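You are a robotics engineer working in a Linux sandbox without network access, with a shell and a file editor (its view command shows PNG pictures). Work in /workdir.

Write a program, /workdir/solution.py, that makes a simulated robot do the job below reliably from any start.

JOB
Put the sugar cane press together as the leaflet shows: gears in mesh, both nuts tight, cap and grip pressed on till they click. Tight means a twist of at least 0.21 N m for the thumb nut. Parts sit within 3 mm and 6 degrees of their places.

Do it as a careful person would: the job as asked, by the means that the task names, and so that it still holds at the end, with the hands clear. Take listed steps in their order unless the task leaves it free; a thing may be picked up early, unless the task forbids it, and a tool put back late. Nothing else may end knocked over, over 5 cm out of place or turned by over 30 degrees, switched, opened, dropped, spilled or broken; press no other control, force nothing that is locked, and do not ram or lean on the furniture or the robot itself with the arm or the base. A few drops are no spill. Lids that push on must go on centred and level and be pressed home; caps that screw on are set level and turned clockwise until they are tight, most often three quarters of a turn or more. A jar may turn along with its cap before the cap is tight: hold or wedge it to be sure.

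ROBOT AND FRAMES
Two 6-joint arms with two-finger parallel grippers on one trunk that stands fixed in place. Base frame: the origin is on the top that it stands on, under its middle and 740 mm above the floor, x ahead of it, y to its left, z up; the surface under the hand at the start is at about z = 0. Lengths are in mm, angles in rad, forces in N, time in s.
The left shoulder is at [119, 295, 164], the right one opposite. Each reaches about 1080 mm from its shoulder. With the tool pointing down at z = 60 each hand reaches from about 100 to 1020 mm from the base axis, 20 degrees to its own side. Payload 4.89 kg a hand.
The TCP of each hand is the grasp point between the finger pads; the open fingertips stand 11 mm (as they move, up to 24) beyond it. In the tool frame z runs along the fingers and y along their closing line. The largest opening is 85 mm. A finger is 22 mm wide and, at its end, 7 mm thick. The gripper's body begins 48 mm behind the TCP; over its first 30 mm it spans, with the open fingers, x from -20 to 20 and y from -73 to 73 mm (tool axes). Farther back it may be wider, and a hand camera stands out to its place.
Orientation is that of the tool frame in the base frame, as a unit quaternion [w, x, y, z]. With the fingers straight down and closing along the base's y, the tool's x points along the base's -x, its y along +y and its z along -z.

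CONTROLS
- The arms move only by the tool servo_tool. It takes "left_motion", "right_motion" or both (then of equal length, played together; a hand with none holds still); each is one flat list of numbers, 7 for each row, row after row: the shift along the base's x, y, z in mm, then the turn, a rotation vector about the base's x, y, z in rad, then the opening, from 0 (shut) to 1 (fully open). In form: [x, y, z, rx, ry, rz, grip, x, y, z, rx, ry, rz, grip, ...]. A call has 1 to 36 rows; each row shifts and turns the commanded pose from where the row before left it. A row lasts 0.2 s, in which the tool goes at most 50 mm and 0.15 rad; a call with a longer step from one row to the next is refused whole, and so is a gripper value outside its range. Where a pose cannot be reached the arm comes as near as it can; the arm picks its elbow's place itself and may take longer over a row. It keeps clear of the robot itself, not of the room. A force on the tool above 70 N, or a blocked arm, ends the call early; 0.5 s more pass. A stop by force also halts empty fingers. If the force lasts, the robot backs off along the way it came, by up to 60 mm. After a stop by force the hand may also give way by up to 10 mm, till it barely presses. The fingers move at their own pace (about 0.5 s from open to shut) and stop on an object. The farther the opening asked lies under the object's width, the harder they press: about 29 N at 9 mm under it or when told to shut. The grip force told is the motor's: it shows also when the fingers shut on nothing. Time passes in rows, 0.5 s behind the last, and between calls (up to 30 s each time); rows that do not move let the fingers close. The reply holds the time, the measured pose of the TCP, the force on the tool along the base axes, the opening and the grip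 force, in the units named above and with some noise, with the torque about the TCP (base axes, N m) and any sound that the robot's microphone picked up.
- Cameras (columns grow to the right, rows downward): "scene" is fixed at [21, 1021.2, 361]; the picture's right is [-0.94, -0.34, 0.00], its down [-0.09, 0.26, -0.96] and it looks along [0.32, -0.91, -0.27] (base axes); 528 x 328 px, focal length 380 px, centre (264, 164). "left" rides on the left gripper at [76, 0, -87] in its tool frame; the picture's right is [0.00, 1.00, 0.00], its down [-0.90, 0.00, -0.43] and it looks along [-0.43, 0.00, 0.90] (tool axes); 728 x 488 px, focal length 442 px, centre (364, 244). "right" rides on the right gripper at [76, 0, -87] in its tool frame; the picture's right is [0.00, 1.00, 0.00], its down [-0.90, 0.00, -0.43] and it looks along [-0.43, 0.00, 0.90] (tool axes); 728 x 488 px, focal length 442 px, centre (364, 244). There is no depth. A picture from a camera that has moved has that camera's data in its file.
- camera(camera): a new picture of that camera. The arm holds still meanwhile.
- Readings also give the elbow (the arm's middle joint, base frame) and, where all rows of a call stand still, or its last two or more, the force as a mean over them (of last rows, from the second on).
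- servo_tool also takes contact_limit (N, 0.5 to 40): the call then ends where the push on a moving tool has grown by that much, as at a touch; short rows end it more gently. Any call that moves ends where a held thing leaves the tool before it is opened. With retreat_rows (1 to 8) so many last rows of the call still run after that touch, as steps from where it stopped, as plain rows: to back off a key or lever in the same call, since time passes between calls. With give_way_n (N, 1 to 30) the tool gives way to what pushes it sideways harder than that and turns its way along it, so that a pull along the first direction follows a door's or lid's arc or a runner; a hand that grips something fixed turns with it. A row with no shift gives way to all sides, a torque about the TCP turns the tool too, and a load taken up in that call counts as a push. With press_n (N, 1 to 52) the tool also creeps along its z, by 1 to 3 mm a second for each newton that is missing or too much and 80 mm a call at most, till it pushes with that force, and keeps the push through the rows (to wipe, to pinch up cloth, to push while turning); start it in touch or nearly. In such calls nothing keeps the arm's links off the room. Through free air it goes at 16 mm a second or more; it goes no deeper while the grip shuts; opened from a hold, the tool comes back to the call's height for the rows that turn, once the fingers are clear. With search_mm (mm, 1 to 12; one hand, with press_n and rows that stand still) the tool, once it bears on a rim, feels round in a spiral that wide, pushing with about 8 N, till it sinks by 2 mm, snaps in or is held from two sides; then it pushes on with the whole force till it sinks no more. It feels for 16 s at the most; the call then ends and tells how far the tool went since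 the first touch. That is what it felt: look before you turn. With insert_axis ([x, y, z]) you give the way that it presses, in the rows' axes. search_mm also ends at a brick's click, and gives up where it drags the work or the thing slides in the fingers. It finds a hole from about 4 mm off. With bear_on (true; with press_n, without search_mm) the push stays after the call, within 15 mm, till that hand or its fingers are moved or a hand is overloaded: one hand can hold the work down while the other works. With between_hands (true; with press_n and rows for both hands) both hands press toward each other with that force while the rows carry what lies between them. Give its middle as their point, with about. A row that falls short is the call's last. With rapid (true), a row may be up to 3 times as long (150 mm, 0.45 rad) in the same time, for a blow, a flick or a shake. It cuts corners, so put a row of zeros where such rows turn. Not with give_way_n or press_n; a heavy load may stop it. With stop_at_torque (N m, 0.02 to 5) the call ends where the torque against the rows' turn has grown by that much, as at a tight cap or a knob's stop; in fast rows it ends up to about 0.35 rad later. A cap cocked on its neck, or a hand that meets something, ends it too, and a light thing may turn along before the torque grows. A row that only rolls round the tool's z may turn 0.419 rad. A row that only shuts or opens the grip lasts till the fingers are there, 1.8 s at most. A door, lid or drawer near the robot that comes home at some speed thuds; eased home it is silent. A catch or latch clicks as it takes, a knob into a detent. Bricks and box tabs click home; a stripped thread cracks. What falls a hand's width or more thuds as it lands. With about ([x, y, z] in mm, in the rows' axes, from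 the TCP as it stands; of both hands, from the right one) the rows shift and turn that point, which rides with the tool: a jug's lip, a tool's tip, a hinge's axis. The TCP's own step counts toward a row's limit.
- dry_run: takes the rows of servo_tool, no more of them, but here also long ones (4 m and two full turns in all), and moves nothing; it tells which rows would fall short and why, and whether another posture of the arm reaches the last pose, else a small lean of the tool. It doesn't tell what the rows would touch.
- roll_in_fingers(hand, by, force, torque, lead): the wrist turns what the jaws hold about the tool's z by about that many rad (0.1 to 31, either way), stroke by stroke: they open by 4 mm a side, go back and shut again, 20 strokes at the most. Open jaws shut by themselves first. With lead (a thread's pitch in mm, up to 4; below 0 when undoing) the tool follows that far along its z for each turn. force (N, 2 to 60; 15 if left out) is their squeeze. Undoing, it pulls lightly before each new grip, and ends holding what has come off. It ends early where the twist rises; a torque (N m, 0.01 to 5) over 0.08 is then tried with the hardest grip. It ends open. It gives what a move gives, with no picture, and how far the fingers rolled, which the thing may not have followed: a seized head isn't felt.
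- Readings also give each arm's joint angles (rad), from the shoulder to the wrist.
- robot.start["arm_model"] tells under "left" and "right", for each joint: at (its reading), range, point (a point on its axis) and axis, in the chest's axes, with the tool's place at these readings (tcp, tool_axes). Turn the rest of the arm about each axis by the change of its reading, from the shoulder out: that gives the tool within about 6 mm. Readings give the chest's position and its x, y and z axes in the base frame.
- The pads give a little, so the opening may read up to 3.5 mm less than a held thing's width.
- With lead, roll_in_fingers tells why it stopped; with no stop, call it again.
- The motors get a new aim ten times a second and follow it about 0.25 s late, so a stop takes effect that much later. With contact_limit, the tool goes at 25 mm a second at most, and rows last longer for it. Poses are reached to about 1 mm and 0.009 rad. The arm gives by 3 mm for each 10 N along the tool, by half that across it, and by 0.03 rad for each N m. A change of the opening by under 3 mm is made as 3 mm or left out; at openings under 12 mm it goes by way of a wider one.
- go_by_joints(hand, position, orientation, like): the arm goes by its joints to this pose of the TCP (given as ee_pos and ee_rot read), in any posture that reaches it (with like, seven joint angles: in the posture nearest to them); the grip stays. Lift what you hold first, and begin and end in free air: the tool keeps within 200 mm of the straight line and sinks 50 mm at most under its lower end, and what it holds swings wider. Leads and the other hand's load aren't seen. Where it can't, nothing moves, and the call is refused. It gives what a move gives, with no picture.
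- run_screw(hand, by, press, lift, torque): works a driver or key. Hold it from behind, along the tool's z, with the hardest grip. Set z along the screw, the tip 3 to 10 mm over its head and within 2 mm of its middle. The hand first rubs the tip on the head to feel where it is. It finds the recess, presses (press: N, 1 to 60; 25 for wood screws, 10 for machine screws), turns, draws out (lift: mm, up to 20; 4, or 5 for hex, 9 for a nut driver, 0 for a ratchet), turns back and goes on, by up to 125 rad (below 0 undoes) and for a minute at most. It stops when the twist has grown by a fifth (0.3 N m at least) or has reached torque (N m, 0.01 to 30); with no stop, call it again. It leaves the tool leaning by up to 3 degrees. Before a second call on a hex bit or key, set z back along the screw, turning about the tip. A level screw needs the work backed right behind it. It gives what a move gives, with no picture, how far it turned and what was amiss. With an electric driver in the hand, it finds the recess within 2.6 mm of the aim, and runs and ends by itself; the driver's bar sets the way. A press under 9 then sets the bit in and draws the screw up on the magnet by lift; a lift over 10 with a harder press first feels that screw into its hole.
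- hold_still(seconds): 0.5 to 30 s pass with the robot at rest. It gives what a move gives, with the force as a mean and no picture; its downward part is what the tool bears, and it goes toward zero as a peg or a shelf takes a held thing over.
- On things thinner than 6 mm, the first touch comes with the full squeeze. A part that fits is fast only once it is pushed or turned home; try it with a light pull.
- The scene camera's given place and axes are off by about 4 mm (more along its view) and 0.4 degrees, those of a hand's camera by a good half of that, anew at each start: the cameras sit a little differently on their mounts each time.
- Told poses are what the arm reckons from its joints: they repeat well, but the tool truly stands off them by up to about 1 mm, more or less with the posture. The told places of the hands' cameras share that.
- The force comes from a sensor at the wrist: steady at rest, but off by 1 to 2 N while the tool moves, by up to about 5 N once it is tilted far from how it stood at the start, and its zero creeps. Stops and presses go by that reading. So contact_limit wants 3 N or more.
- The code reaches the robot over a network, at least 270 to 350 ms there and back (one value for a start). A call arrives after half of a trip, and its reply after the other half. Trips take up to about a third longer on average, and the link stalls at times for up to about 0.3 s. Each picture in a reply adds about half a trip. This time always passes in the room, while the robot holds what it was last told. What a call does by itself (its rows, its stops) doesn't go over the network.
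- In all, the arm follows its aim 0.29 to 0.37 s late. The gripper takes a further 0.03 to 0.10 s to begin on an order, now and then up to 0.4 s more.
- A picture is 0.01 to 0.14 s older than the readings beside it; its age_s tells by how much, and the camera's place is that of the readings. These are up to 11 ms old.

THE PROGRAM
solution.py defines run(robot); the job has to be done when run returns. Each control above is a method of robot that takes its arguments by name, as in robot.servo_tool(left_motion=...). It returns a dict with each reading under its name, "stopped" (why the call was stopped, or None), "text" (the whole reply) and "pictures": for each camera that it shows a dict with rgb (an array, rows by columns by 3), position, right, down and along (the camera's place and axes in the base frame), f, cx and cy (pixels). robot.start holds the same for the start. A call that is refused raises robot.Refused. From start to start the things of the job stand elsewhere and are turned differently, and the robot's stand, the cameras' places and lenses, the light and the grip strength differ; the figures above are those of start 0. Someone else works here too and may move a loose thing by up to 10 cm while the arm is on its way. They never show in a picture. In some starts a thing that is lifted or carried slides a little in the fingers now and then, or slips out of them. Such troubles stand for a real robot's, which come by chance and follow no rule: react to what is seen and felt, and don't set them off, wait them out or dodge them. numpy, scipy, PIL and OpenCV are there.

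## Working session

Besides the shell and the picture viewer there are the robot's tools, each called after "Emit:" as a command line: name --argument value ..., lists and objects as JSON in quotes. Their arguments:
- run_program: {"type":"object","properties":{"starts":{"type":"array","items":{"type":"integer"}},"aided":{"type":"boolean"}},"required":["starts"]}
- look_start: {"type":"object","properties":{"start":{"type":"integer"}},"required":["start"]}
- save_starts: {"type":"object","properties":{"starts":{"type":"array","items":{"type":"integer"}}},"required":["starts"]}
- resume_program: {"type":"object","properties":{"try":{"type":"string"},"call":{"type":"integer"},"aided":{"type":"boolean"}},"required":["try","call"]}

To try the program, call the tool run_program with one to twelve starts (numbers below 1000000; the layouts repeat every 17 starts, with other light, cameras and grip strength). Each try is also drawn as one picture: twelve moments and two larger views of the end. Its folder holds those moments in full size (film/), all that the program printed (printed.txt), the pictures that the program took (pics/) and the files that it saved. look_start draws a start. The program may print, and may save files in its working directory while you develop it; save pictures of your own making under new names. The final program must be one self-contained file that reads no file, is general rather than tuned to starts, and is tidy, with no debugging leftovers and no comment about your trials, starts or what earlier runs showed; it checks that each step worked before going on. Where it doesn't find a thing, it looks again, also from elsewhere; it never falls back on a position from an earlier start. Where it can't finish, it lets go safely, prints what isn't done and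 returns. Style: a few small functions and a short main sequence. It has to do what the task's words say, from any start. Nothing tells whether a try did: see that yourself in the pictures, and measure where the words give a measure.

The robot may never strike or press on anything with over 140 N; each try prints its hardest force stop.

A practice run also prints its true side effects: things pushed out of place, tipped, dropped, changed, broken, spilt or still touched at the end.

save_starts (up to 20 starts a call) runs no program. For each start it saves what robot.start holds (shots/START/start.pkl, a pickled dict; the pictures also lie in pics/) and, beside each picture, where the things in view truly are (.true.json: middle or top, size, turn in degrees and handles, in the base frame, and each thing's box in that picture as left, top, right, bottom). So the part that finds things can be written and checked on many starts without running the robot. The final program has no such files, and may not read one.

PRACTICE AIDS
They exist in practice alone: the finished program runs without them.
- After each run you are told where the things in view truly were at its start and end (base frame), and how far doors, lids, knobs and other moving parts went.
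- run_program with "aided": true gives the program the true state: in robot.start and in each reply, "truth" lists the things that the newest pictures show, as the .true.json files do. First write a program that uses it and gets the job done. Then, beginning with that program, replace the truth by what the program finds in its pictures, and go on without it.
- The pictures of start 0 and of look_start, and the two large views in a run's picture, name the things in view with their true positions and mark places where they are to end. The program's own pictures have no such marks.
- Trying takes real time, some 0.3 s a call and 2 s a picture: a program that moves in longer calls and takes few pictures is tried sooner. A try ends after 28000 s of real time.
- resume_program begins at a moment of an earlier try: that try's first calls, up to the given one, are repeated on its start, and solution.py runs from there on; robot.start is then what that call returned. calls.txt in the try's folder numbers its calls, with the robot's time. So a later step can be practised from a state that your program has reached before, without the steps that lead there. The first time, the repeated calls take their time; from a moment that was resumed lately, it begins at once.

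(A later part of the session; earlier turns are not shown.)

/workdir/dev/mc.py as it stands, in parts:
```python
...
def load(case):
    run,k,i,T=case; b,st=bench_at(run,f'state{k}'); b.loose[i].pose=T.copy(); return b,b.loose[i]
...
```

```bash
cd /workdir && ls runs/040_start69/ && ls runs/040_start69/pics | wc -l && head -c 600 runs/040_start69/calls.txt && grep -n -i -E "left the tool|thud|slip|sound" runs/040_start69/calls.txt | cut -c1-260 | head -30; cat dev/seq.py dev/mont.py
```

```text
calls.txt
film
film.png
pics
printed.txt
solution.py
1162
1 1.4 s servo_tool
2 3.0 s servo_tool
3 3.3 s dry_run
4 5.4 s servo_tool
5 5.7 s dry_run
6 8.9 s servo_tool
7 9.2 s dry_run
8 12.1 s servo_tool
9 12.4 s camera
10 12.9 s dry_run
11 15.7 s servo_tool
12 15.9 s camera
13 18.0 s servo_tool
14 18.4 s dry_run
15 22.1 s servo_tool
16 22.4 s camera
17 22.9 s dry_run
18 25.2 s servo_tool
19 25.5 s camera
20 26.0 s dry_run
21 28.7 s servo_tool
22 29.0 s camera
23 29.6 s dry_run
24 32.3 s servo_tool
25 32.6 s camera
26 33.1 s dry_run
27 35.8 s servo_tool
28 36.1 s camera
29 36.6 s dry_run
30 38.9 s servo_tool
31 39.2 s camera
32 39.8 s dry_run
33 42.1 simport glob,json,numpy as np,sys
run,a,b=sys.argv[1],int(sys.argv[2]),int(sys.argv[3])
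fs=sorted(glob.glob(f'/workdir/runs/{run}/pics/*.json'),key=lambda f:int(f.split('/')[-1].split('_')[0]))
for f in fs:
    n=int(f.split('/')[-1].split('_')[0])
    if a<=n<=b:
        j=json.load(open(f)); p=np.array(j['position']); print(f.split('/')[-1][:-5][:-3],*p.round().astype(int),end=' | ')
print()
import glob,sys
from PIL import Image,ImageDraw
run,cols,ns=sys.argv[1],int(sys.argv[2]),sys.argv[3:]
w=1456//cols; h=w*488//728; W=Image.new('RGB',(w*cols,h*((len(ns)+cols-1)//cols)))
for i,n in enumerate(ns):
    im=Image.open(glob.glob(f'/workdir/runs/{run}/pics/{int(n):03d}_*.png')[0]).convert('RGB').resize((w,h)); ImageDraw.Draw(im).text((3,3),n,fill='yellow'); W.paste(im,(w*(i%cols),h*(i//cols)))
W.save('/workdir/pics/m.png')
```

View /workdir/runs/040_start69/film.png

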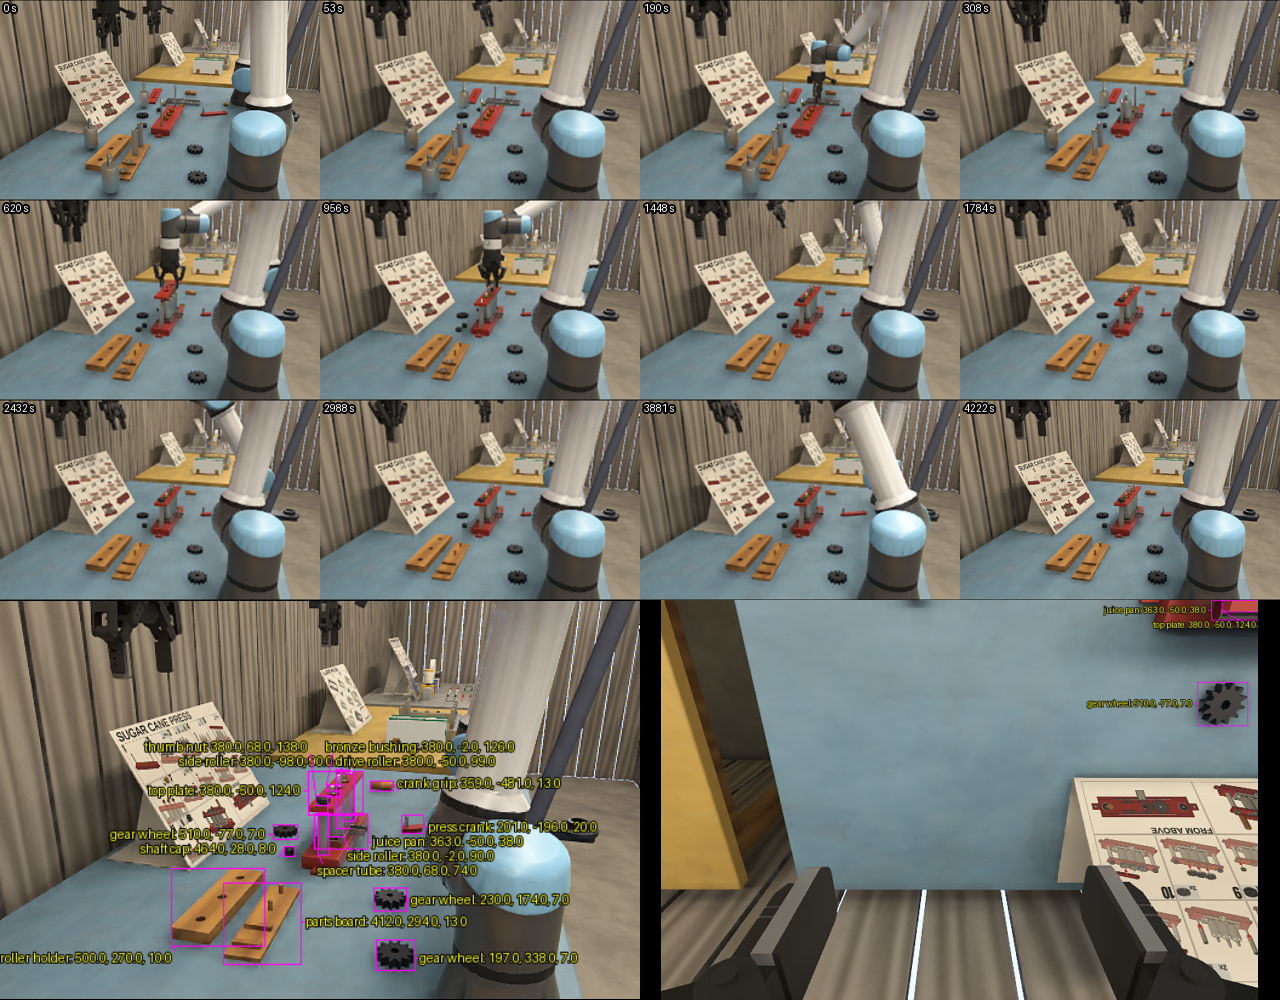

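```bash
cd /workdir && grep -n "roll_in" runs/040_start69/calls.txt | head; awk '$2>1330 && $2<1800' runs/040_start69/calls.txt | awk '{printf "%s:%s:%s ", $1,$2,substr($4,1,3)}' | fold -w 220 | head -40; ls runs/040_start69/pics | sed -n '1,6p'; cat runs/040_start69/pics/$(ls runs/040_start69/pics | grep json | sed -n 100p)
```

```text
681:681 1177.2 s roll_in_fingers
682:682 1238.0 s roll_in_fingers
683:683 1282.1 s roll_in_fingers
714:1330.2:dry 715:1333.1:ser 716:1333.5:dry 717:1336.4:ser 718:1336.7:cam 719:1337.2:dry 720:1341.1:ser 721:1341.4:cam 722:1341.9:dry 723:1345.8:ser 724:1346.2:cam 725:1346.7:dry 726:1350.6:ser 727:1350.9:cam 728:1351.4
:dry 729:1356.3:ser 730:1357.8:ser 731:1358.2:dry 732:1360.3:ser 733:1360.6:cam 734:1361.1:dry 735:1363.4:ser 736:1363.8:cam 737:1364.3:dry 738:1367.0:ser 739:1367.3:cam 740:1367.8:dry 741:1370.6:ser 742:1370.9:cam 743:1
371.4:dry 744:1374.1:ser 745:1374.4:cam 746:1374.9:dry 747:1377.2:ser 748:1377.5:cam 749:1378.0:dry 750:1380.4:ser 751:1380.7:cam 752:1381.2:dry 753:1384.1:ser 754:1384.4:cam 755:1384.9:dry 756:1387.0:ser 757:1389.2:ser 
758:1389.5:dry 759:1391.6:ser 760:1391.9:cam 761:1392.4:dry 762:1394.8:ser 763:1395.1:cam 764:1395.6:dry 765:1398.3:ser 766:1398.6:cam 767:1399.1:dry 768:1401.8:ser 769:1402.1:cam 770:1402.7:dry 771:1405.4:ser 772:1405.7
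:cam 773:1406.2:dry 774:1408.5:ser 775:1408.8:cam 776:1409.3:dry 777:1411.6:ser 778:1411.9:cam 779:1412.5:dry 780:1415.4:ser 781:1415.7:cam 782:1447.8:ser 783:1448.1:dry 784:1452.6:ser 785:1454.7:ser 786:1456.8:ser 787:1
458.1:ser 788:1465.4:ser 789:1466.8:ser 790:1469.1:ser 791:1469.5:dry 792:1474.2:ser 793:1474.5:dry 794:1479.1:ser 795:1479.4:cam 796:1479.9:dry 797:1483.8:ser 798:1484.1:cam 799:1484.6:dry 800:1488.5:ser 801:1488.8:cam 
802:1489.3:dry 803:1493.3:ser 804:1493.6:cam 805:1495.0:ser 806:1495.4:dry 807:1501.3:ser 808:1501.7:cam 809:1502.2:dry 810:1504.5:ser 811:1504.8:cam 812:1505.3:dry 813:1508.0:ser 814:1508.3:cam 815:1508.8:dry 816:1511.6
:ser 817:1511.9:cam 818:1512.4:dry 819:1515.1:ser 820:1515.4:cam 821:1515.9:dry 822:1518.2:ser 823:1518.5:cam 824:1519.0:dry 825:1521.4:ser 826:1521.7:cam 827:1522.2:dry 828:1525.1:ser 829:1525.4:cam 830:1525.9:dry 831:1
528.0:ser 832:1529.9:ser 833:1530.3:dry 834:1532.4:ser 835:1532.7:cam 836:1533.2:dry 837:1535.5:ser 838:1535.8:cam 839:1536.3:dry 840:1539.0:ser 841:1539.3:cam 842:1539.8:dry 843:1542.6:ser 844:1542.9:cam 845:1543.4:dry 
846:1546.1:ser 847:1546.4:cam 848:1546.9:dry 849:1549.2:ser 850:1549.5:cam 851:1550.0:dry 852:1552.3:ser 853:1552.7:cam 854:1553.1:dry 855:1556.1:ser 856:1556.4:cam 857:1586.8:dry 858:1589.0:ser 859:1589.2:dry 860:1589.6
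:dry 861:1590.0:dry 862:1591.5:ser 863:1591.9:dry 864:1592.3:dry 865:1596.8:ser 866:1597.1:cam 867:1597.6:dry 868:1601.5:ser 869:1601.8:cam 870:1604.9:ser 871:1607.4:ser 872:1608.9:ser 873:1609.3:dry 874:1610.8:ser 875:1
611.1:dry 876:1616.2:ser 877:1616.5:cam 878:1617.1:dry 879:1621.0:ser 880:1621.3:cam 881:1621.8:dry 882:1625.8:ser 883:1626.0:cam 884:1626.5:dry 885:1630.5:ser 886:1630.8:cam 887:1632.9:ser 888:1633.2:dry 889:1639.2:ser 
890:1639.5:cam 891:1640.0:dry 892:1642.3:ser 893:1642.6:cam 894:1643.1:dry 895:1645.8:ser 896:1646.2:cam 897:1646.7:dry 898:1649.4:ser 899:1649.7:cam 900:1650.2:dry 901:1652.9:ser 902:1653.2:cam 903:1653.7:dry 904:1656.0
:ser 905:1656.3:cam 906:1656.9:dry 907:1659.2:ser 908:1659.5:cam 909:1660.0:dry 910:1662.9:ser 911:1663.2:cam 912:1663.7:dry 913:1666.1:ser 914:1667.4:ser 915:1667.7:dry 916:1670.0:ser 917:1670.3:cam 918:1670.8:dry 919:1
673.2:ser 920:1673.5:cam 921:1674.0:dry 922:1676.7:ser 923:1677.0:cam 924:1677.5:dry 925:1680.2:ser 926:1680.5:cam 927:1681.0:dry 928:1683.8:ser 929:1684.1:cam 930:1684.6:dry 931:1686.9:ser 932:1687.2:cam 933:1687.7:dry 
934:1690.0:ser 935:1690.3:cam 936:1690.9:dry 937:1693.8:ser 938:1694.1:cam 939:1724.5:dry 940:1730.7:ser 941:1731.0:cam 942:1731.5:dry 943:1735.4:ser 944:1735.7:cam 945:1736.2:dry 946:1740.2:ser 947:1740.5:cam 948:1741.0
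:dry 949:1744.9:ser 950:1745.2:cam 951:1745.7:dry 952:1749.8:ser 953:1751.2:ser 954:1751.5:dry 955:1753.6:ser 956:1753.9:cam 957:1754.4:dry 958:1756.7:ser 959:1757.0:cam 960:1757.6:dry 961:1760.3:ser 962:1760.6:cam 963:1
761.1:dry 964:1763.8:ser 965:1764.1:cam 966:1764.6:dry 967:1767.4:ser 968:1767.7:cam 969:1768.2:dry 970:1770.5:ser 971:1770.8:cam 972:1771.3:dry 973:1773.6:ser 974:1773.9:cam 975:1774.5:dry 976:1777.4:ser 977:1777.7:cam 
978:1778.2:dry 979:1780.3:ser 980:1781.7:ser 981:1782.0:dry 982:1784.1:ser 983:1784.4:cam 984:1784.9:dry 985:1787.2:ser 986:1787.5:cam 987:1788.1:dry 988:1790.8:ser 989:1791.1:cam 990:1791.6:dry 991:1794.3:ser 992:1794.6
:cam 993:1795.1:dry 994:1797.9:ser 995:1798.2:cam 996:1798.7:dry 000_left.json
000_left.png
000_right.json
000_right.png
000_scene.json
000_scene.png
{"position": [280.8, -110.2, 343.4], "right": [0.0016, 1.0, 0.0046], "down": [0.8983, 0.0006, -0.4393], "along": [-0.4393, 0.0048, -0.8983], "f": 442.1, "cx": 364.0, "cy": 244.0, "age_s": 0.034}
```

```bash
cd /workdir && sed -n '/^class Hand/,/^def swing_into_line/p' solution.py | head -620
```

```text
class Hand:
    """One arm with its gripper, its camera and the part that it holds (posed in the tool frame)."""

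    def __init__(self, robot, name):
        self.robot, self.name, self.side = robot, name, 1 if name == "left" else -1
        self.shoulder = np.add(robot.start["chest position"], robot.start["arm_model"][name]["point"][0])
        self.reading, self.heard, self.grip = robot.start, "", 1.0
        self.load = None
        self.origin = self.taken_at = None      # the poses of the load and of the tool when it was taken
        self.correction, self.mounts, self.base = np.eye(4), [], None

    def read(self, what):
        return np.array(self.reading[f"{self.name}_{what}"])

    @property
    def tool(self):
        return pose(self.read("ee_pos"), Rotation.from_quat(np.roll(self.read("ee_rot"), -1)).as_matrix())

    @property
    def opening(self):
        return float(self.read("opening"))

    @property
    def mount(self):
        mean = np.mean(self.mounts, axis=0)
        return pose(mean[:3, 3], Rotation.from_matrix(mean[:3, :3]).as_matrix())

    @property
    def held(self):
        return Thing(self.load.kind, self.tool @ self.load.pose)

    def look(self):
        view = View(self.robot.camera(camera=self.name)["pictures"][self.name], self)
        self.mounts.append(inverse(self.tool) @ view.told)
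        return view

    def roll_axes(self, wrist, z):
        """The normal of the arm's plane, and the tool's x and y when the last joint is at zero."""
        x, y, _ = wrist - self.shoulder
        bearing = np.arctan2(y, x) + self.side * np.arcsin(min(1.0, SIDESTEP / np.hypot(x, y)))
        normal = np.array([-np.sin(bearing), np.cos(bearing), 0])
        outward = unit(np.cross(z, normal))
        return normal, -outward, np.cross(outward, z)

    def posture(self, tool):
        """The wrist's radius and bearing from the shoulder; the tool's height, lean outward and across, and roll."""
        z = tool[:3, 2]
        wrist = tool[:3, 3] - WRIST * z
        _, x0, y0 = self.roll_axes(wrist, z)
        x, y, _ = wrist - self.shoulder
        radius, roll = np.hypot(x, y), np.arctan2(tool[:3, 0] @ y0, tool[:3, 0] @ x0)
        return np.array([radius, np.arctan2(y, x), tool[2, 3], z @ (x, y, 0) / radius, z @ (-y, x, 0) / radius, roll])

    def tool_at(self, posture):
        radius, bearing, height, outward, across, roll = posture
        x, y = np.cos(bearing), np.sin(bearing)
        downward = np.sqrt(max(0, 1 - outward ** 2 - across ** 2))
        z = np.array([outward * x - across * y, outward * y + across * x, -downward])
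        wrist = np.array([self.shoulder[0] + radius * x, self.shoulder[1] + radius * y, height - WRIST * z[2]])
        return pose(wrist + WRIST * z, np.column_stack([*self.roll_axes(wrist, z)[1:], z])) @ at(yaw=roll)

    def links(self, tool):
        """The arm as rods (end, end, radius), and whether the tool is within its easy reach."""
        z = tool[:3, 2]
        wrist = tool[:3, 3] - WRIST * z
        radius, *_, roll = self.posture(tool)
        normal, x0, _ = self.roll_axes(wrist, z)
        inward, knuckle = -self.side * normal, wrist + KNUCKLE * x0
        span = knuckle - SIDESTEP * inward - self.shoulder
        length = np.linalg.norm(span)
        lift = np.arccos(np.clip((UPPER_ARM ** 2 + length ** 2 - FOREARM ** 2) / (2 * UPPER_ARM * length), -1, 1))
        elbow = self.shoulder + Rotation.from_rotvec(-lift * normal).apply(span * UPPER_ARM / length)
        housing = self.shoulder + SIDESTEP * inward
        rods = [(self.shoulder, housing + 10 * inward, 62), (housing, elbow + SIDESTEP * inward, 55),
                (elbow, self.shoulder + span, 45), (self.shoulder + span, knuckle, 50), (knuckle, wrist, 50),
                (wrist, tool[:3, 3] - 135 * z, 42)]
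        return rods, radius > 275 and abs(roll) < 2.8 and abs(z @ normal) < 0.8 and 165 < length < 790

    def path(self, *stops, pace=45.0):
        """Poses through the stops that swing round the shoulder, in steps that the arm takes in a row."""
        poses = [stops[0]]
        for start, end in zip(stops, stops[1:]):
            a, b = self.posture(start), self.posture(end)
            count = 1 + int(max(gap(start, end) / pace, np.linalg.norm(turn_between(start, end)) / 0.135))
            while True:
                leg = [self.tool_at(p) for p in np.linspace(a, b, count + 1)]
                if all(gap(A, B) < 45 and np.linalg.norm(turn_between(A, B)) < 0.14 for A, B in zip(leg, leg[1:])):
                    break
                count += 1 + count // 8
            poses += leg[1:]
        return poses

    def motion(self, poses):
        rows = [(*(B[:3, 3] - A[:3, 3]), *turn_between(A, B), self.grip) for A, B in zip(poses, poses[1:])]
        return {f"{self.name}_motion": np.ravel(rows).tolist()}

    def reaches(self, poses):
        some = poses[:-1:1 + len(poses) // 34] + poses[-1:]
        try:
            return "every row is in reach" in self.robot.dry_run(**self.motion(some))["text"]
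        except self.robot.Refused:
            return False

    def follow(self, poses, **options):
        """Move through the poses, the first being the present one. Returns why the move ended early, if it did."""
        poses = poses + poses[-1:]
        for k in range(0, len(poses) - 1, 36):
            self.reading = self.robot.servo_tool(**self.motion(poses[k:k + 37]), **options)
            self.heard += str(self.reading.get("heard", ""))
            if self.load and (self.opening < 5 or "left the tool" in self.reading["text"]):
                kind, self.load = self.load.kind, None
                raise Trouble(f"the {kind} has slipped out of the fingers", self.tool[:3, 3])
            if self.reading["stopped"] or gap(self.tool, poses[:k + 37][-1]) > 6:
                return self.reading["stopped"] or "out of reach"

    def move(self, tool, pace=45.0, **options):
        return self.follow(self.path(self.tool, tool, pace=pace), **options)

    def rise(self, by, **options):
        return self.move(at(z=by) @ self.tool, **options)

    def settle(self, tool, tips=((0, 0, 0),)):
        """Come as near to a pose as the arm can, judged by how far off sideways these points of the tool frame are."""
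        for attempt in range(6):
            off = np.abs(apply(tool, tips) - apply(self.tool, tips))[:, :2].max()
            if off < 0.25 + 0.05 * attempt and gap(tool, self.tool) < 1:
                return
            self.move(tool, contact_limit=8)

    def open_to(self, width):
        self.grip = float(np.clip(width / STROKE, 0, 1))
        self.follow([self.tool] * 2)


class Space:
    """The room that some things and the table leave for one hand."""
    HEIGHTS = (170, 215, 265, 330, 110, 50, 0)      # at which to cross the table, the preferred ones first

    def __init__(self, hand, things):
        points = np.vstack([thing.skin for thing in things])
        self.hand, self.points, self.eases = hand, cKDTree(points), {}
        self.tall = cKDTree(points[(points[:, 2] > 40) & (np.hypot(*(points - hand.shoulder).T[:2]) > 90)])

    def room(self, tool, opening, load=None):
        """How far the fingers, the rest of the hand with its load, and the arm stay from everything."""
        boxes = hand_boxes(round(opening))
        low, high = boxes[:, ::2], boxes[:, 1::2]
        local = apply(inverse(tool), self.points.data[self.points.query_ball_point(apply(tool, (20, 0, -55)), 145)])
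        local = local[((local > low.min(0) - 25) & (local < high.max(0) + 25)).all(1), None]
        gaps = np.linalg.norm(local - np.clip(local, low, high), axis=2).min(0, initial=25)
        gaps = np.minimum(gaps, tool[2, 3] + np.minimum(low * tool[2, :3], high * tool[2, :3]).sum(1))
        body = gaps[[2, 5, 6, 7, 8]].min()
        if load:
            skin = apply(tool, load.skin[::3])
            body = min(body, skin[:, 2].min(), self.points.query(skin, distance_upper_bound=25)[0].min())
        arm = [self.tall.query(np.linspace(a, b, 12), distance_upper_bound=100)[0].min() - radius
               for a, b, radius in self.hand.links(tool)[0]]
        return np.array([gaps[[0, 1, 3, 4]].min(), body, min(arm)])

    def ease(self, tool, opening):
        """How comfortably the hand stands at a pose; minus infinity where it can't."""
        key = (opening, *np.round(tool[:3].ravel(), 2))
        if key not in self.eases:
            able = tool[2, 2] < -0.45 and self.hand.side * tool[1, 3] > -230 and self.hand.links(tool)[1]
            least = (self.room(tool, opening) / (1.5, 6, 8)).min() if able else 0
            strain = 0.1 * abs(self.hand.posture(tool)[5]) + 3 * (1 + tool[2, 2]) if least > 1 else np.inf
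            self.eases[key] = min(least, 5) - strain
        return self.eases[key]

    def ways(self, start, end, opening, load=None):
        """Paths up, across and down that leave room, the better ones first."""
        def lifted(T, height):
            lowest = min(lowest_tip(T, opening), apply(T, load.skin)[:, 2].min() if load else np.inf)
            return at(z=max(0.0, height - lowest)) @ T

        def way(A, B):
            return self.hand.path(start, A, B, pace=30 if load else 45) + self.hand.path(B, end, pace=20)[1:]

        tight, tried = [], []
        for height in self.HEIGHTS if np.hypot(*(start - end)[:2, 3]) > 60 else sorted(self.HEIGHTS):
            above = lifted(start, height), lifted(end, height)
            if not any(np.allclose(above, other) for other in tried):
                tried.append(above)
                least = min(self.room(T, opening, load).min() for T in self.hand.path(*above, pace=20))
                if least > 18:
                    yield way(*above)
                elif least > 5:
                    tight.append((least, above))
        yield from (way(*above) for _, above in sorted(tight, key=lambda option: -option[0]))


# ---------------------------------------------------------------- the bench

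# Where the left hand looks at the table from, as x, y, z and pitch; mirrored for the right hand.
LOOKOUTS = ((450, 330, 395, 0.3), (300, 290, 395, 0.3), (290, 300, 230, 0.9), (260, 70, 230, 0.9),
            (300, 60, 395, 0.3), (450, 60, 395, 0.3), (605, 100, 395, 0.3), (605, 380, 395, 0.3))
STOCK = {"plate": 1, "holder": 1, "rack": 1, "pan": 1, "crank": 1, "side roller": 3, "gear": 3, "washer": 2,
         "spacer": 2, "grip": 1, "bushing": 3, "cap": 1, "nut": 2}
ON_RACK = {"spacer": (0, 8), "washer": (0, 17)}     # heights at which these may stand
LEVELS = (0, 8, 18, 31, 116, 129, 147)              # heights at which a fallen part may have come to rest


def family(kind):
    return kind.split()[-1]


def lookout(hand, x, y, z, pitch):
    return pose((x, y * hand.side, z), pitch * Y) @ DOWN


class Bench:
    """The two hands and what is known to stand on the table."""

    def __init__(self, robot):
        self.robot, self.hands = robot, [Hand(robot, "left"), Hand(robot, "right")]
        self.fixed = [Thing("post", at(*place[:2])) for place in [np.zeros(2)] + [hand.shoulder for hand in self.hands]]
        self.built, self.loose = [], []
        self.glances = deque(maxlen=10)     # close pictures taken since anything was last touched
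        self.tried, self.doubts = [], []    # grasps tried in the present step, and where a part was seen in error

    @property
    def things(self):
        return self.fixed + self.built + self.loose

    def without(self, part):
        return [thing for thing in self.things if thing is not part]

    def way_to(self, hand, tool, then=()):
        """The best way to a pose that the arm can follow, also on through further poses, or None."""
        ways = Space(hand, self.things).ways(hand.tool, tool, hand.opening, hand.load)
        return next((way for way in ways if hand.reaches(way + list(then))), None)

    def travel(self, hand, tool, way=None):
        way = way or self.way_to(hand, tool)
        stopped = hand.follow(way) if way else "no free way"
        if stopped:
            raise Trouble(f"the {hand.name} hand did not get where it was sent ({stopped})", tool[:3, 3])

    def park(self, hand):
        rest = at(500, 430 * hand.side, 410) @ DOWN
        if gap(hand.tool, rest) > 10:
            self.travel(hand, rest)

    def use(self, hand):
        """Clear the way for a hand."""
        for other in self.hands:
            if other is not hand:
                self.park(other)

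    def look_from(self, hand, tools):
        """Pictures from those of the poses that the hand can get to."""
        views = []
        for tool in tools:
            way = self.way_to(hand, tool)
            if way:
                self.travel(hand, tool, way)
                views.append(hand.look())
        return views

    def inspect(self, hand, tool):
        """Two pictures of what lies before the fingers: one with the tool rolled aside, one from this pose."""
        space, sense = Space(hand, self.things), np.copysign(1, hand.posture(tool)[5])
        rolled = (tool @ at(yaw=sense * roll) for roll in (-1.5, 1.5, -1, 1, -0.5, 0.5))
        aside = next((T for T in rolled if abs(hand.posture(T)[5]) < 2.8 and space.room(T, hand.opening).min() > 10
                      and self.way_to(hand, T, hand.path(T, tool))), at(z=30) @ tool)
        views = self.look_from(hand, [aside])
        self.travel(hand, tool)
        views.append(hand.look())
        self.glances += views
        return views

    def look_about(self, place):
        """Pictures of the ground round a place, from four sides."""
        hand = self.hands[int(place[1] < 0)]
        self.use(hand)
        radius, bearing, *_ = hand.posture(pose(place) @ DOWN)
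        tools = [hand.tool_at((np.clip(radius, 300, 660), bearing, 235, 0, 0, roll)) for roll in (-2.4, -0.8, 0.8, 2.4)]
        self.glances += self.look_from(hand, tools)

    def survey(self, shift=0.0):
        """Pictures of the whole table from both hands."""
        views = []
        for hand in self.hands:
            self.use(hand)
            hand.open_to(STROKE)
            views += self.look_from(hand, [lookout(hand, min(x, self.fixed[-1].pose[0, 3] - 10), y + shift, z, pitch)
                                           for x, y, z, pitch in LOOKOUTS])
        return views

    def take_stock(self, views, wanted="", hints=()):
        """Find everything that isn't built in yet; the wanted kind of part is sought on top of other things too."""
        hints, self.loose = self.loose + list(hints), []
        for kind in sorted(STOCK, key=lambda kind: family(kind) == wanted):
            count = STOCK[kind] - sum(family(thing.kind) == family(kind) for thing in self.built)
            if count:
                sought = family(kind) == wanted
                known = [Thing(kind, hint.pose) for hint in hints if family(hint.kind) == family(kind)]
                heights = LEVELS if sought else ON_RACK.get(kind, (0,))
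                found = find(kind, views, self.things, count, heights, known, sought, self.doubts)
< truncated lines 300-332 >
...leaflet(ahead))
        views = self.survey(shift)
        for hand in self.hands:
            hand.correction = camera_offset([view for view in views if view.hand is hand])
        self.fixed[3:] = [*find_brinks(views), find_leaflet(views)]
        self.built = find("base", views, self.fixed + find("plate", views, self.fixed))
        if not self.built:
            raise Trouble("the base was not found")
        if self.built[0].pose[1, 0] > 0:
            self.built[0].pose = self.built[0].pose @ at(yaw=PI)
        for hand in self.hands[::-1]:
            views += self.calibrate(hand, views)
        self.take_stock(views)


# ---------------------------------------------------------------- handling

PAD = 8.0               # from the fingertips back to the point on which a part is held
SLACK, NARROW = 14, 7   # how much wider than a part the fingers open: usually, and where it is crowded
ROUND = np.arange(24) * PI / 12
ACROSS = np.array([0, PI])
# How the tool may stand to the point that it holds: straight over it, leaning, or leaning and drawn back from it too.
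STRAIGHT = [at()]
LEANS = [pose(turn=k * PI / 18 * Y) for k in range(-6, 7)]
OFF_CENTRE = [at(-5) @ lean for lean in LEANS[2:7]] + [at(5) @ lean for lean in LEANS[6:-2]]
# Slants at which a part that was upside down is let go, so that it falls toward its right side.
TIPPED = {"pan": (1.25 * Y, -1.25 * Y), "crank": (1.25 * Y, -1.25 * Y), "bushing": (LYING,)}
THREADED = ("pan", "plate", "gear", "crank")    # may catch on a shaft by a hole as they fall


@dataclass
class Hold:
    """A way to hold a part: its width there, turns about its z, and points (x, z) of it between the pads.

    The fingertips stay floor above the level on which it rests. They close across its z, unless it is held by its ends.
    """
    width: float
    turns: np.ndarray
    points: list
    floor: float = 2.5
    by_ends: bool = False


HOLDS = {"pan": Hold(58.4, ACROSS, [(-29, 10.5), (29, 10.5)]), "plate": Hold(50, ACROSS, [(0, 10.5)]),
         "roller": Hold(14, ROUND, [(0, 95)], floor=86.5),
         "spacer": Hold(20, ROUND, [(0, 70)]), "bushing": Hold(29, ROUND, [(0, 14)], floor=6),
         "washer": Hold(24, ROUND, [(0, 2)], floor=-6), "nut": Hold(27.6, ROUND, [(0, 11)]),
         "gear": Hold(53.3, ROUND[1::2], [(0, 11)]), "crank": Hold(29, ACROSS, [(14, 10.5)]),
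         "cap": Hold(20.6, ROUND, [(0, 11)]), "grip": Hold(25, ROUND, [(0, 43)])}
FLAT_WASHER = Hold(24, ROUND, [(0, 7)], floor=-1)       # off the rack's ridges, the fingertips go right down
CRANK_PIN = Hold(10, ACROSS + PI / 2, [(THROW, 28)])
# Holds that will do to fetch a part that stands, lies or is upside down.
SPARE_HOLDS = {"pan": [Hold(58.4, ACROSS, [(-50, 10.5), (50, 10.5)])],
               "plate": [Hold(50, ACROSS, [(-30, 10.5), (30, 10.5)])],
               "crank": [Hold(27, ACROSS, [(45, 10.5), (75, 10.5)]), CRANK_PIN]}
LYING_HOLDS = {"roller": [Hold(45.6, ROUND, [(0, 48), (0, 62), (0, 74), (0, 34), (0, 24)])],
               "spacer": [Hold(20, ROUND, [(0, 44), (0, 64), (0, 24)])],
               "bushing": [Hold(29, ROUND, [(0, 12)]), Hold(14, ACROSS, [(0, 7)], by_ends=True)],
               "crank": [CRANK_PIN],
               "nut": [Hold(27.6, ROUND, [(0, 8.5)]), Hold(14, ACROSS, [(0, 7)], by_ends=True)],
               "cap": [Hold(20.6, ROUND, [(0, 7)]), Hold(16, ACROSS, [(0, 8)], by_ends=True)],
               "grip": [Hold(25, ROUND, [(0, 30), (0, 44)]), Hold(62, ACROSS, [(0, 31)], by_ends=True)]}
UPSIDE_DOWN_HOLDS = {"bushing": [Hold(20.2, ROUND, [(0, 3)], floor=5)], "nut": [Hold(27.6, ROUND, [(0, 7)])],
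                     "cap": [Hold(20.6, ROUND, [(0, 5)])], "grip": [Hold(25, ROUND, [(0, 25)])],
                     "crank": [Hold(27, ACROSS, [(5, 5), (95, 5)])], "pan": [Hold(58.4, ACROSS, [(-72, 5), (72, 5)])]}


@dataclass
class Move:
    """A hand, the part that it takes and how, the tool's pose in that part's frame, and where the part is to go."""
    hand: Hand
    part: Thing
    hold: Hold
    opening: float
    grasp: np.ndarray
    goal: np.ndarray


def holds_for(part, spare):
    if part.kind == "washer" and abs(part.bottom - 17) > 3:
        return [FLAT_WASHER]
    standing = [HOLDS[family(part.kind)]] + SPARE_HOLDS.get(part.kind, []) * spare
    fallen = LYING_HOLDS if part.lying else UPSIDE_DOWN_HOLDS if part.pose[2, 2] < 0 else {}
    return fallen.get(family(part.kind), standing)


def grasps(part, hold, leans):
    """Tool poses that hold a part where it is, leaning about the line on which the fingers close."""
    steepest = 0.8 if part.kind in ("plate", "pan", "crank") else 0.45
    for (x, z), turn, lean in itertools.product(hold.points, hold.turns, leans):
        across = part.pose[:3, :3] @ (np.cos(turn) * Z if hold.by_ends else (-np.sin(turn), np.cos(turn), 0))
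        floor = hold.floor + part.bottom * (abs(across[2]) < 0.3 or steepest < 0.5)
        if abs(across[2]) < steepest:
            ahead = part.pose[:3, :2] @ (np.cos(turn), np.sin(turn)) if part.upright else unit(np.cross(across, Z))
            spot = pose(apply(part.pose, (x, 0, z)), np.column_stack([ahead, across, np.cross(ahead, across)]))
            tool = spot @ lean @ DOWN @ at(z=PAD - tip_reach(hold.width))
            yield at(z=max(0.0, floor - lowest_tip(tool, hold.width))) @ tool


def moves(bench, space, part, hold, goals, leans, slack):
    """All ways in which a hand has room to take a part by this hold to one of the goals, each with its merit."""
    for tool in grasps(part, hold, leans):
        grasp = inverse(part.pose) @ tool
        taking = space.ease(at(z=3 * (hold is FLAT_WASHER)) @ tool, hold.width + slack)
        if taking == -np.inf:
            continue
        repeats = sum(gap(tool, T) < 25 and np.linalg.norm(turn_between(tool, T)) < 0.4 for T in bench.tried)
        spin = -yaw_of(grasp, 2) if hold.by_ends else PI / 2 - yaw_of(grasp, 1)
        for goal in goals if part.shape.period else goals @ at(yaw=spin):
            placing = space.ease(at(z=10) @ goal @ grasp, hold.width + SLACK)
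            if placing > -np.inf:
                merit = min(taking, placing) + 0.3 * (taking + placing) - 1.5 * repeats - gap(part.pose, goal) / 800
                own_side = space.hand.side * tool[1, 3] / 1000
                yield merit + own_side, Move(space.hand, part, hold, hold.width + slack, grasp, goal)


def workable(bench, move):
    """Whether the arm can follow the whole of a move."""
    hand, start, end = move.hand, move.part.pose @ move.grasp, move.goal @ move.grasp
    load, over = Thing(move.part.kind, inverse(move.grasp)), above(bench, move.part.kind, move.goal) @ move.grasp
    space = Space(hand, bench.without(move.part))
    near = clear_of(move.part, start, move.opening)
    if min(space.room(T, move.opening).min() for T in hand.path(near, start, pace=8)[:-1]) < 1:
        return False
    bench.use(hand)
    if not (hand.reaches(hand.path(hand.tool, near, start)) and hand.reaches(hand.path(hand.tool, over, end))):
        return False
    return any(bench.way_to(hand, near, hand.path(near, start) + way + hand.path(over, end))
               for way in itertools.islice(space.ways(start, over, move.hold.width, load), 3))


def plan(bench, parts, goals_for, leans, slack=SLACK, spare=False):
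    """The best workable move of one of the parts to one of its goals, or None."""
    options = []
    for part, hand in itertools.product(parts, bench.hands):
        space, goals = Space(hand, bench.without(part)), np.reshape(goals_for(hand), (-1, 4, 4))
        for hold in holds_for(part, spare):
            options += moves(bench, space, part, hold, goals, leans, slack)
    ranked = [move for _, move in sorted(options, key=lambda option: -option[0])]
    return next((move for move in ranked[:4] + ranked[4::1 + len(ranked) // 24] if workable(bench, move)), None)


def clear_of(thing, tool, opening):
    """The tool's pose raised till the fingertips are well above a thing."""
    return at(z=thing.skin[:, 2].max() + 22 - lowest_tip(tool, opening)) @ tool


def above(bench, kind, goal):
    """A part's goal, raised just clear of what stands there."""
    part, points = Thing(kind, goal), np.vstack([thing.skin for thing in bench.fixed + bench.built])
    under = cKDTree(part.skin[:, :2]).query(points[:, :2], distance_upper_bound=8)[0] < 8
    return at(z=points[under, 2].max(initial=part.bottom) + 14 - part.bottom) @ goal


def make_sure(bench, move):
    """Look at a part from near by, and suit the move to what is seen."""
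    part, planned = move.part, move.part.pose
    views = bench.inspect(move.hand, clear_of(part, planned @ move.grasp, move.opening))
    seen, clear = examine(part, views, bench.without(part))
    spin = at(yaw=yaw_of(inverse(planned) @ seen.pose) if "roller" in part.kind and part.upright else 0.0)
    if part.kind == "gear":
        spin = max((at(), at(yaw=PI / 6)), key=lambda T: clearness(Thing("gear", seen.pose @ T), views))
        seen.pose = seen.pose @ spin
    part.pose, move.grasp, move.goal = seen.pose, inverse(spin) @ move.grasp, move.goal @ spin
    found_again = any(np.linalg.norm(part.middle - place) < 12 for place in bench.doubts)
    if clear < (0.23 if found_again else 0.28) or tilt_between(planned, seen.pose) > 0.25:
        raise (Surprise if clear > 0.45 else Mistaken)(f"the {part.kind} does not lie as it seemed to", part.middle)
    if seen.upright and abs(seen.bottom - Thing(part.kind, planned).bottom) < 2:
        part.pose[2, 3] = (planned[2, 3] + seen.pose[2, 3]) / 2


def pinch(hand, part, tool, width):
    """Lift something thin off a flat top: with the fingertips pressed down beside it, and shut only just enough."""
    hand.open_to(width + NARROW)
    hand.move(at(z=6) @ tool, contact_limit=8)
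    hand.settle(at(z=6) @ tool)
    hand.rise(-10, pace=0.8, contact_limit=3)
    hand.open_to(width + 2.6)
    hand.rise(-2)
    hand.open_to(width - 1.2)
    hand.rise(6, pace=1)
    if hand.read("grip_force") < 0.8:
        hand.open_to(width + NARROW)
        raise Surprise(f"the fingers did not get hold of the {part.kind}")
    part.pose = at(z=4) @ part.pose


def pick(bench, move):
    hand, part = move.hand, move.part
    hand.open_to(move.opening)
    bench.tried.append(part.pose @ move.grasp)
    make_sure(bench, move)
    tool = part.pose @ move.grasp
    bench.glances.clear()
    hand.move(clear_of(part, tool, move.opening))
    if move.hold is FLAT_WASHER:
        pinch(hand, part, tool, move.hold.width)
    else:
        if not hand.move(tool, contact_limit=8):
            hand.settle(tool)
        if gap(hand.tool, tool) > 4:
            raise Trouble(f"the fingers met something beside the {part.kind}", part.middle)
        hand.open_to(0)
    if not -4.5 < hand.opening - move.hold.width < 2.5:
        hand.open_to(move.opening)
        raise Mistaken(f"the fingers missed the {part.kind}", part.middle)
    bench.loose.remove(part)
    inside, pinched = inverse(hand.tool) @ part.pose, apply(move.grasp, (0, 0, tip_reach(move.hold.width) - PAD))
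    hand.load = Thing(part.kind, at(y=-apply(inside, pinched)[1]) @ inside)
    hand.origin, hand.taken_at = part.pose, hand.tool
    draw_out(bench, hand)
    level_out(hand)


def draw_out(bench, hand):
    """Pull the held part out from under the pan's spout, if it is there."""
    x, y, z = apply(inverse(hand.base), hand.held.skin).T
    under = (abs(x) < 17) & (-66 < y) & (y < -30)
    if len(bench.built) > 1 and under.any() and z.min() < 20:
        shift = pose((-66 - y[under].max()) * hand.base[:3, 1])
        hand.move(at(z=2) @ shift @ hand.tool, contact_limit=8)
        hand.origin, hand.taken_at = shift @ hand.origin, shift @ hand.taken_at


def level_out(hand):
    """Turn a part level where it hangs askew on the press, so that it doesn't bind on a shaft when it is lifted."""
    part = hand.held
    if part.bottom > 25 and part.pose[2, 2] > 0.55 and not part.upright and part.kind in THREADED:
        turn = unit(np.cross(part.pose[:3, 2], Z)) * tilt_between(part.pose, at())
        hand.move(pose(part.middle + 11 * Z, turn) @ pose(-part.middle) @ hand.tool, pace=3, contact_limit=20)


def check_load(bench, hand):
    """See how the held part sits now: most likely as it did or a little lower, else anyhow between the pads."""
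    view, others = hand.look(), neighbours(hand.held, bench.built)
    kind, expected = hand.load.kind, view.tool @ hand.load.pose
    pads = view.tool @ at(z=tip_reach(hand.opening) - PAD) @ pose(turn=PI / 2 * X)

    def clear(T):
        risen = (apply(T @ inverse(expected), pads[:3, 3]) - pads[:3, 3])[2]
        return clearness(Thing(kind, T), [view], others) - 0.04 * max(risen, 0)

    def refit(tilt):
        guess = Thing(kind, pads @ at(yaw=tilt) @ inverse(pads) @ sunk)
        guess.pose = sweep(guess, [view], pads, 5, 0.25, others)
        return align(guess, [view], pads, (2, 2, 0, 0, 0, 0.05), others)[0]

    def unless_clearer(likely, rivals):
        return max([likely, *rivals], key=lambda T: clear(T) + 0.1 * (T is likely))

    sunk = max((at(z=-depth) @ expected for depth in np.arange(-2, 10, 0.4)), key=clear)
    seen = unless_clearer(sunk, [refit(0)])
    if clear(sunk) < 0.5:
        seen = unless_clearer(seen, map(refit, (-1, -0.5, 0.5, 1)))
    if clear(seen) > 0.25:
        hand.load = Thing(kind, inverse(view.tool) @ seen)
    if clear(seen) <= 0.25 or tilt_between(seen, expected) > 0.35:
        raise Trouble(f"the {kind} does not sit right in the fingers", hand.origin[:3, 3])


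def carry(bench, hand, goal):
    """Bring the held part over its goal, unless it is on its way in there already."""
    if np.hypot(*(hand.held.pose - goal)[:2, 3]) > 3 or tilt_between(hand.held.pose, goal) > 0.1:
        bench.travel(hand, above(bench, hand.load.kind, goal) @ inverse(hand.load.pose))


def let_go(hand):
    part = hand.held
    hand.load = None
    hand.open_to(hand.opening + 2 + SLACK)
    hand.move(clear_of(part, hand.tool, hand.opening), contact_limit=10)


def set_down(bench, hand, goal):
    if not hand.move(at(z=4) @ goal @ inverse(hand.load.pose), contact_limit=4):
        hand.rise(-20, pace=1.5, contact_limit=4)
    bench.loose.append(Thing(hand.load.kind, goal))
    let_go(hand)


def free_spots(bench, hand, kind, turn):
    """Poses in which a part could rest like this on the emptiest patches of the table near a hand."""
    taken = cKDTree(np.vstack([thing.skin for thing in bench.things])[:, :2])
    grid = np.mgrid[230:580:15, -100:500:15].reshape(2, -1).T * (1, hand.side)
    radius = np.hypot(*(grid - hand.shoulder[:2]).T)
    space = np.minimum(taken.query(grid)[0], 170) * (radius > 320) - abs(radius - 450) / 20
    bands = np.digitize(grid[:, 1] * hand.side, (100, 300))
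    spots = [grid[bands == band][space[bands == band].argmax()] for band in range(3)]
    placed = [Thing(kind, at(*spot, 0, yaw) @ resting(kind, turn)) for spot in spots for yaw in ROUND[::2]]
```

```bash
cd /workdir && python3 - <<'E'
import glob,json,numpy as np
run='040_start69'
calls=[l.split() for l in open(f'runs/{run}/calls.txt')]
cams=[(int(c[0]),float(c[1])) for c in calls if c[3]=='camera']
fs=sorted(glob.glob(f'runs/{run}/pics/*.json'),key=lambda f:int(f.split('/')[-1].split('_')[0]))
fs=[f for f in fs if not f.split('/')[-1].startswith('000')]
print(len(cams),len(fs))
for (c,t),f in zip(cams,fs):
    if 684<=c<=900:
        j=json.load(open(f)); print(c,int(t),f.split('/')[-1][:-5],*np.round(j['position']).astype(int),end=' | ')
print()
print(' '.join(f"{c[0]}:{c[1]}:{c[3][:3]}" for c in calls if 683<=int(c[0])<=716))
E
```

```text
578 578
689 1290 741_left 306 51 274 | 692 1295 744_left 357 140 274 | 702 1314 754_right 549 -212 120 | 705 1317 757_right 530 -243 116 | 718 1336 770_right 532 -240 322 | 721 1341 773_right 426 -265 322 | 724 1346 776_right 406 -158 321 | 727 1350 780_right 513 -140 322 | 733 1360 786_left 404 331 501 | 736 1363 789_left 254 290 499 | 739 1367 792_left 312 299 343 | 742 1370 795_left 282 70 343 | 745 1374 798_left 254 60 500 | 748 1377 801_left 404 60 500 | 751 1380 804_left 559 100 500 | 754 1384 807_left 558 381 500 | 760 1391 813_right 403 -330 500 | 763 1395 816_right 252 -290 500 | 766 1398 819_right 310 -300 343 | 769 1402 822_right 281 -70 342 | 772 1405 825_right 254 -60 500 | 775 1408 828_right 404 -60 499 | 778 1411 831_right 557 -99 500 | 781 1415 834_right 559 -380 500 | 795 1479 849_left 552 -49 322 | 798 1484 852_left 454 -1 322 | 801 1488 855_left 506 95 321 | 804 1493 858_left 600 41 322 | 808 1501 862_left 404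 370 501 | 811 1504 865_left 254 331 500 | 814 1508 868_left 311 340 343 | 817 1511 871_left 282 110 344 | 820 1515 874_left 254 100 500 | 823 1518 877_left 404 101 500 | 826 1521 880_left 558 140 500 | 829 1525 884_left 559 420 500 | 835 1532 890_right 402 -370 500 | 838 1535 893_right 253 -330 500 | 841 1539 896_right 311 -340 343 | 844 1542 899_right 280 -110 343 | 847 1546 902_right 253 -100 500 | 850 1549 905_right 403 -99 499 | 853 1552 908_right 557 -140 500 | 856 1556 911_right 558 -420 500 | 866 1597 921_left 413 138 290 | 869 1601 924_left 316 106 289 | 877 1616 933_left 402 -4 320 | 880 1621 936_left 307 49 321 | 883 1626 939_left 364 142 322 | 886 1630 942_left 454 84 322 | 890 1639 946_left 404 289 501 | 893 1642 949_left 254 251 499 | 896 1646 952_left 311 260 343 | 899 1649 955_left 282 30 343 | 
683:1282.1:rol 684:1283.7:ser 685:1285.9:ser 686:1286.3:dry 687:1286.6:dry 688:1290.6:ser 689:1290.9:cam 690:1291.4:dry 691:1295.3:ser 692:1295.6:cam 693:1299.8:dry 694:1303.7:ser 695:1304.0:dry 696:1304.3:dry 697:1304.7:dry 698:1306.1:ser 699:1306.4:dry 700:1306.8:dry 701:1313.9:ser 702:1314.2:cam 703:1314.7:dry 704:1317.0:ser 705:1317.3:cam 706:1319.3:ser 707:1321.7:ser 708:1323.0:ser 709:1324.4:ser 710:1325.7:ser 711:1327.0:ser 712:1328.3:ser 713:1329.9:ser 714:1330.2:dry 715:1333.1:ser 716:1333.5:dry
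```

```bash
cd /workdir && python3 dev/mont.py 040_start69 4 754 757 770 773 776 780 849 852 855 858 921 924 933 936 939 942
```

```text
(no output)
```

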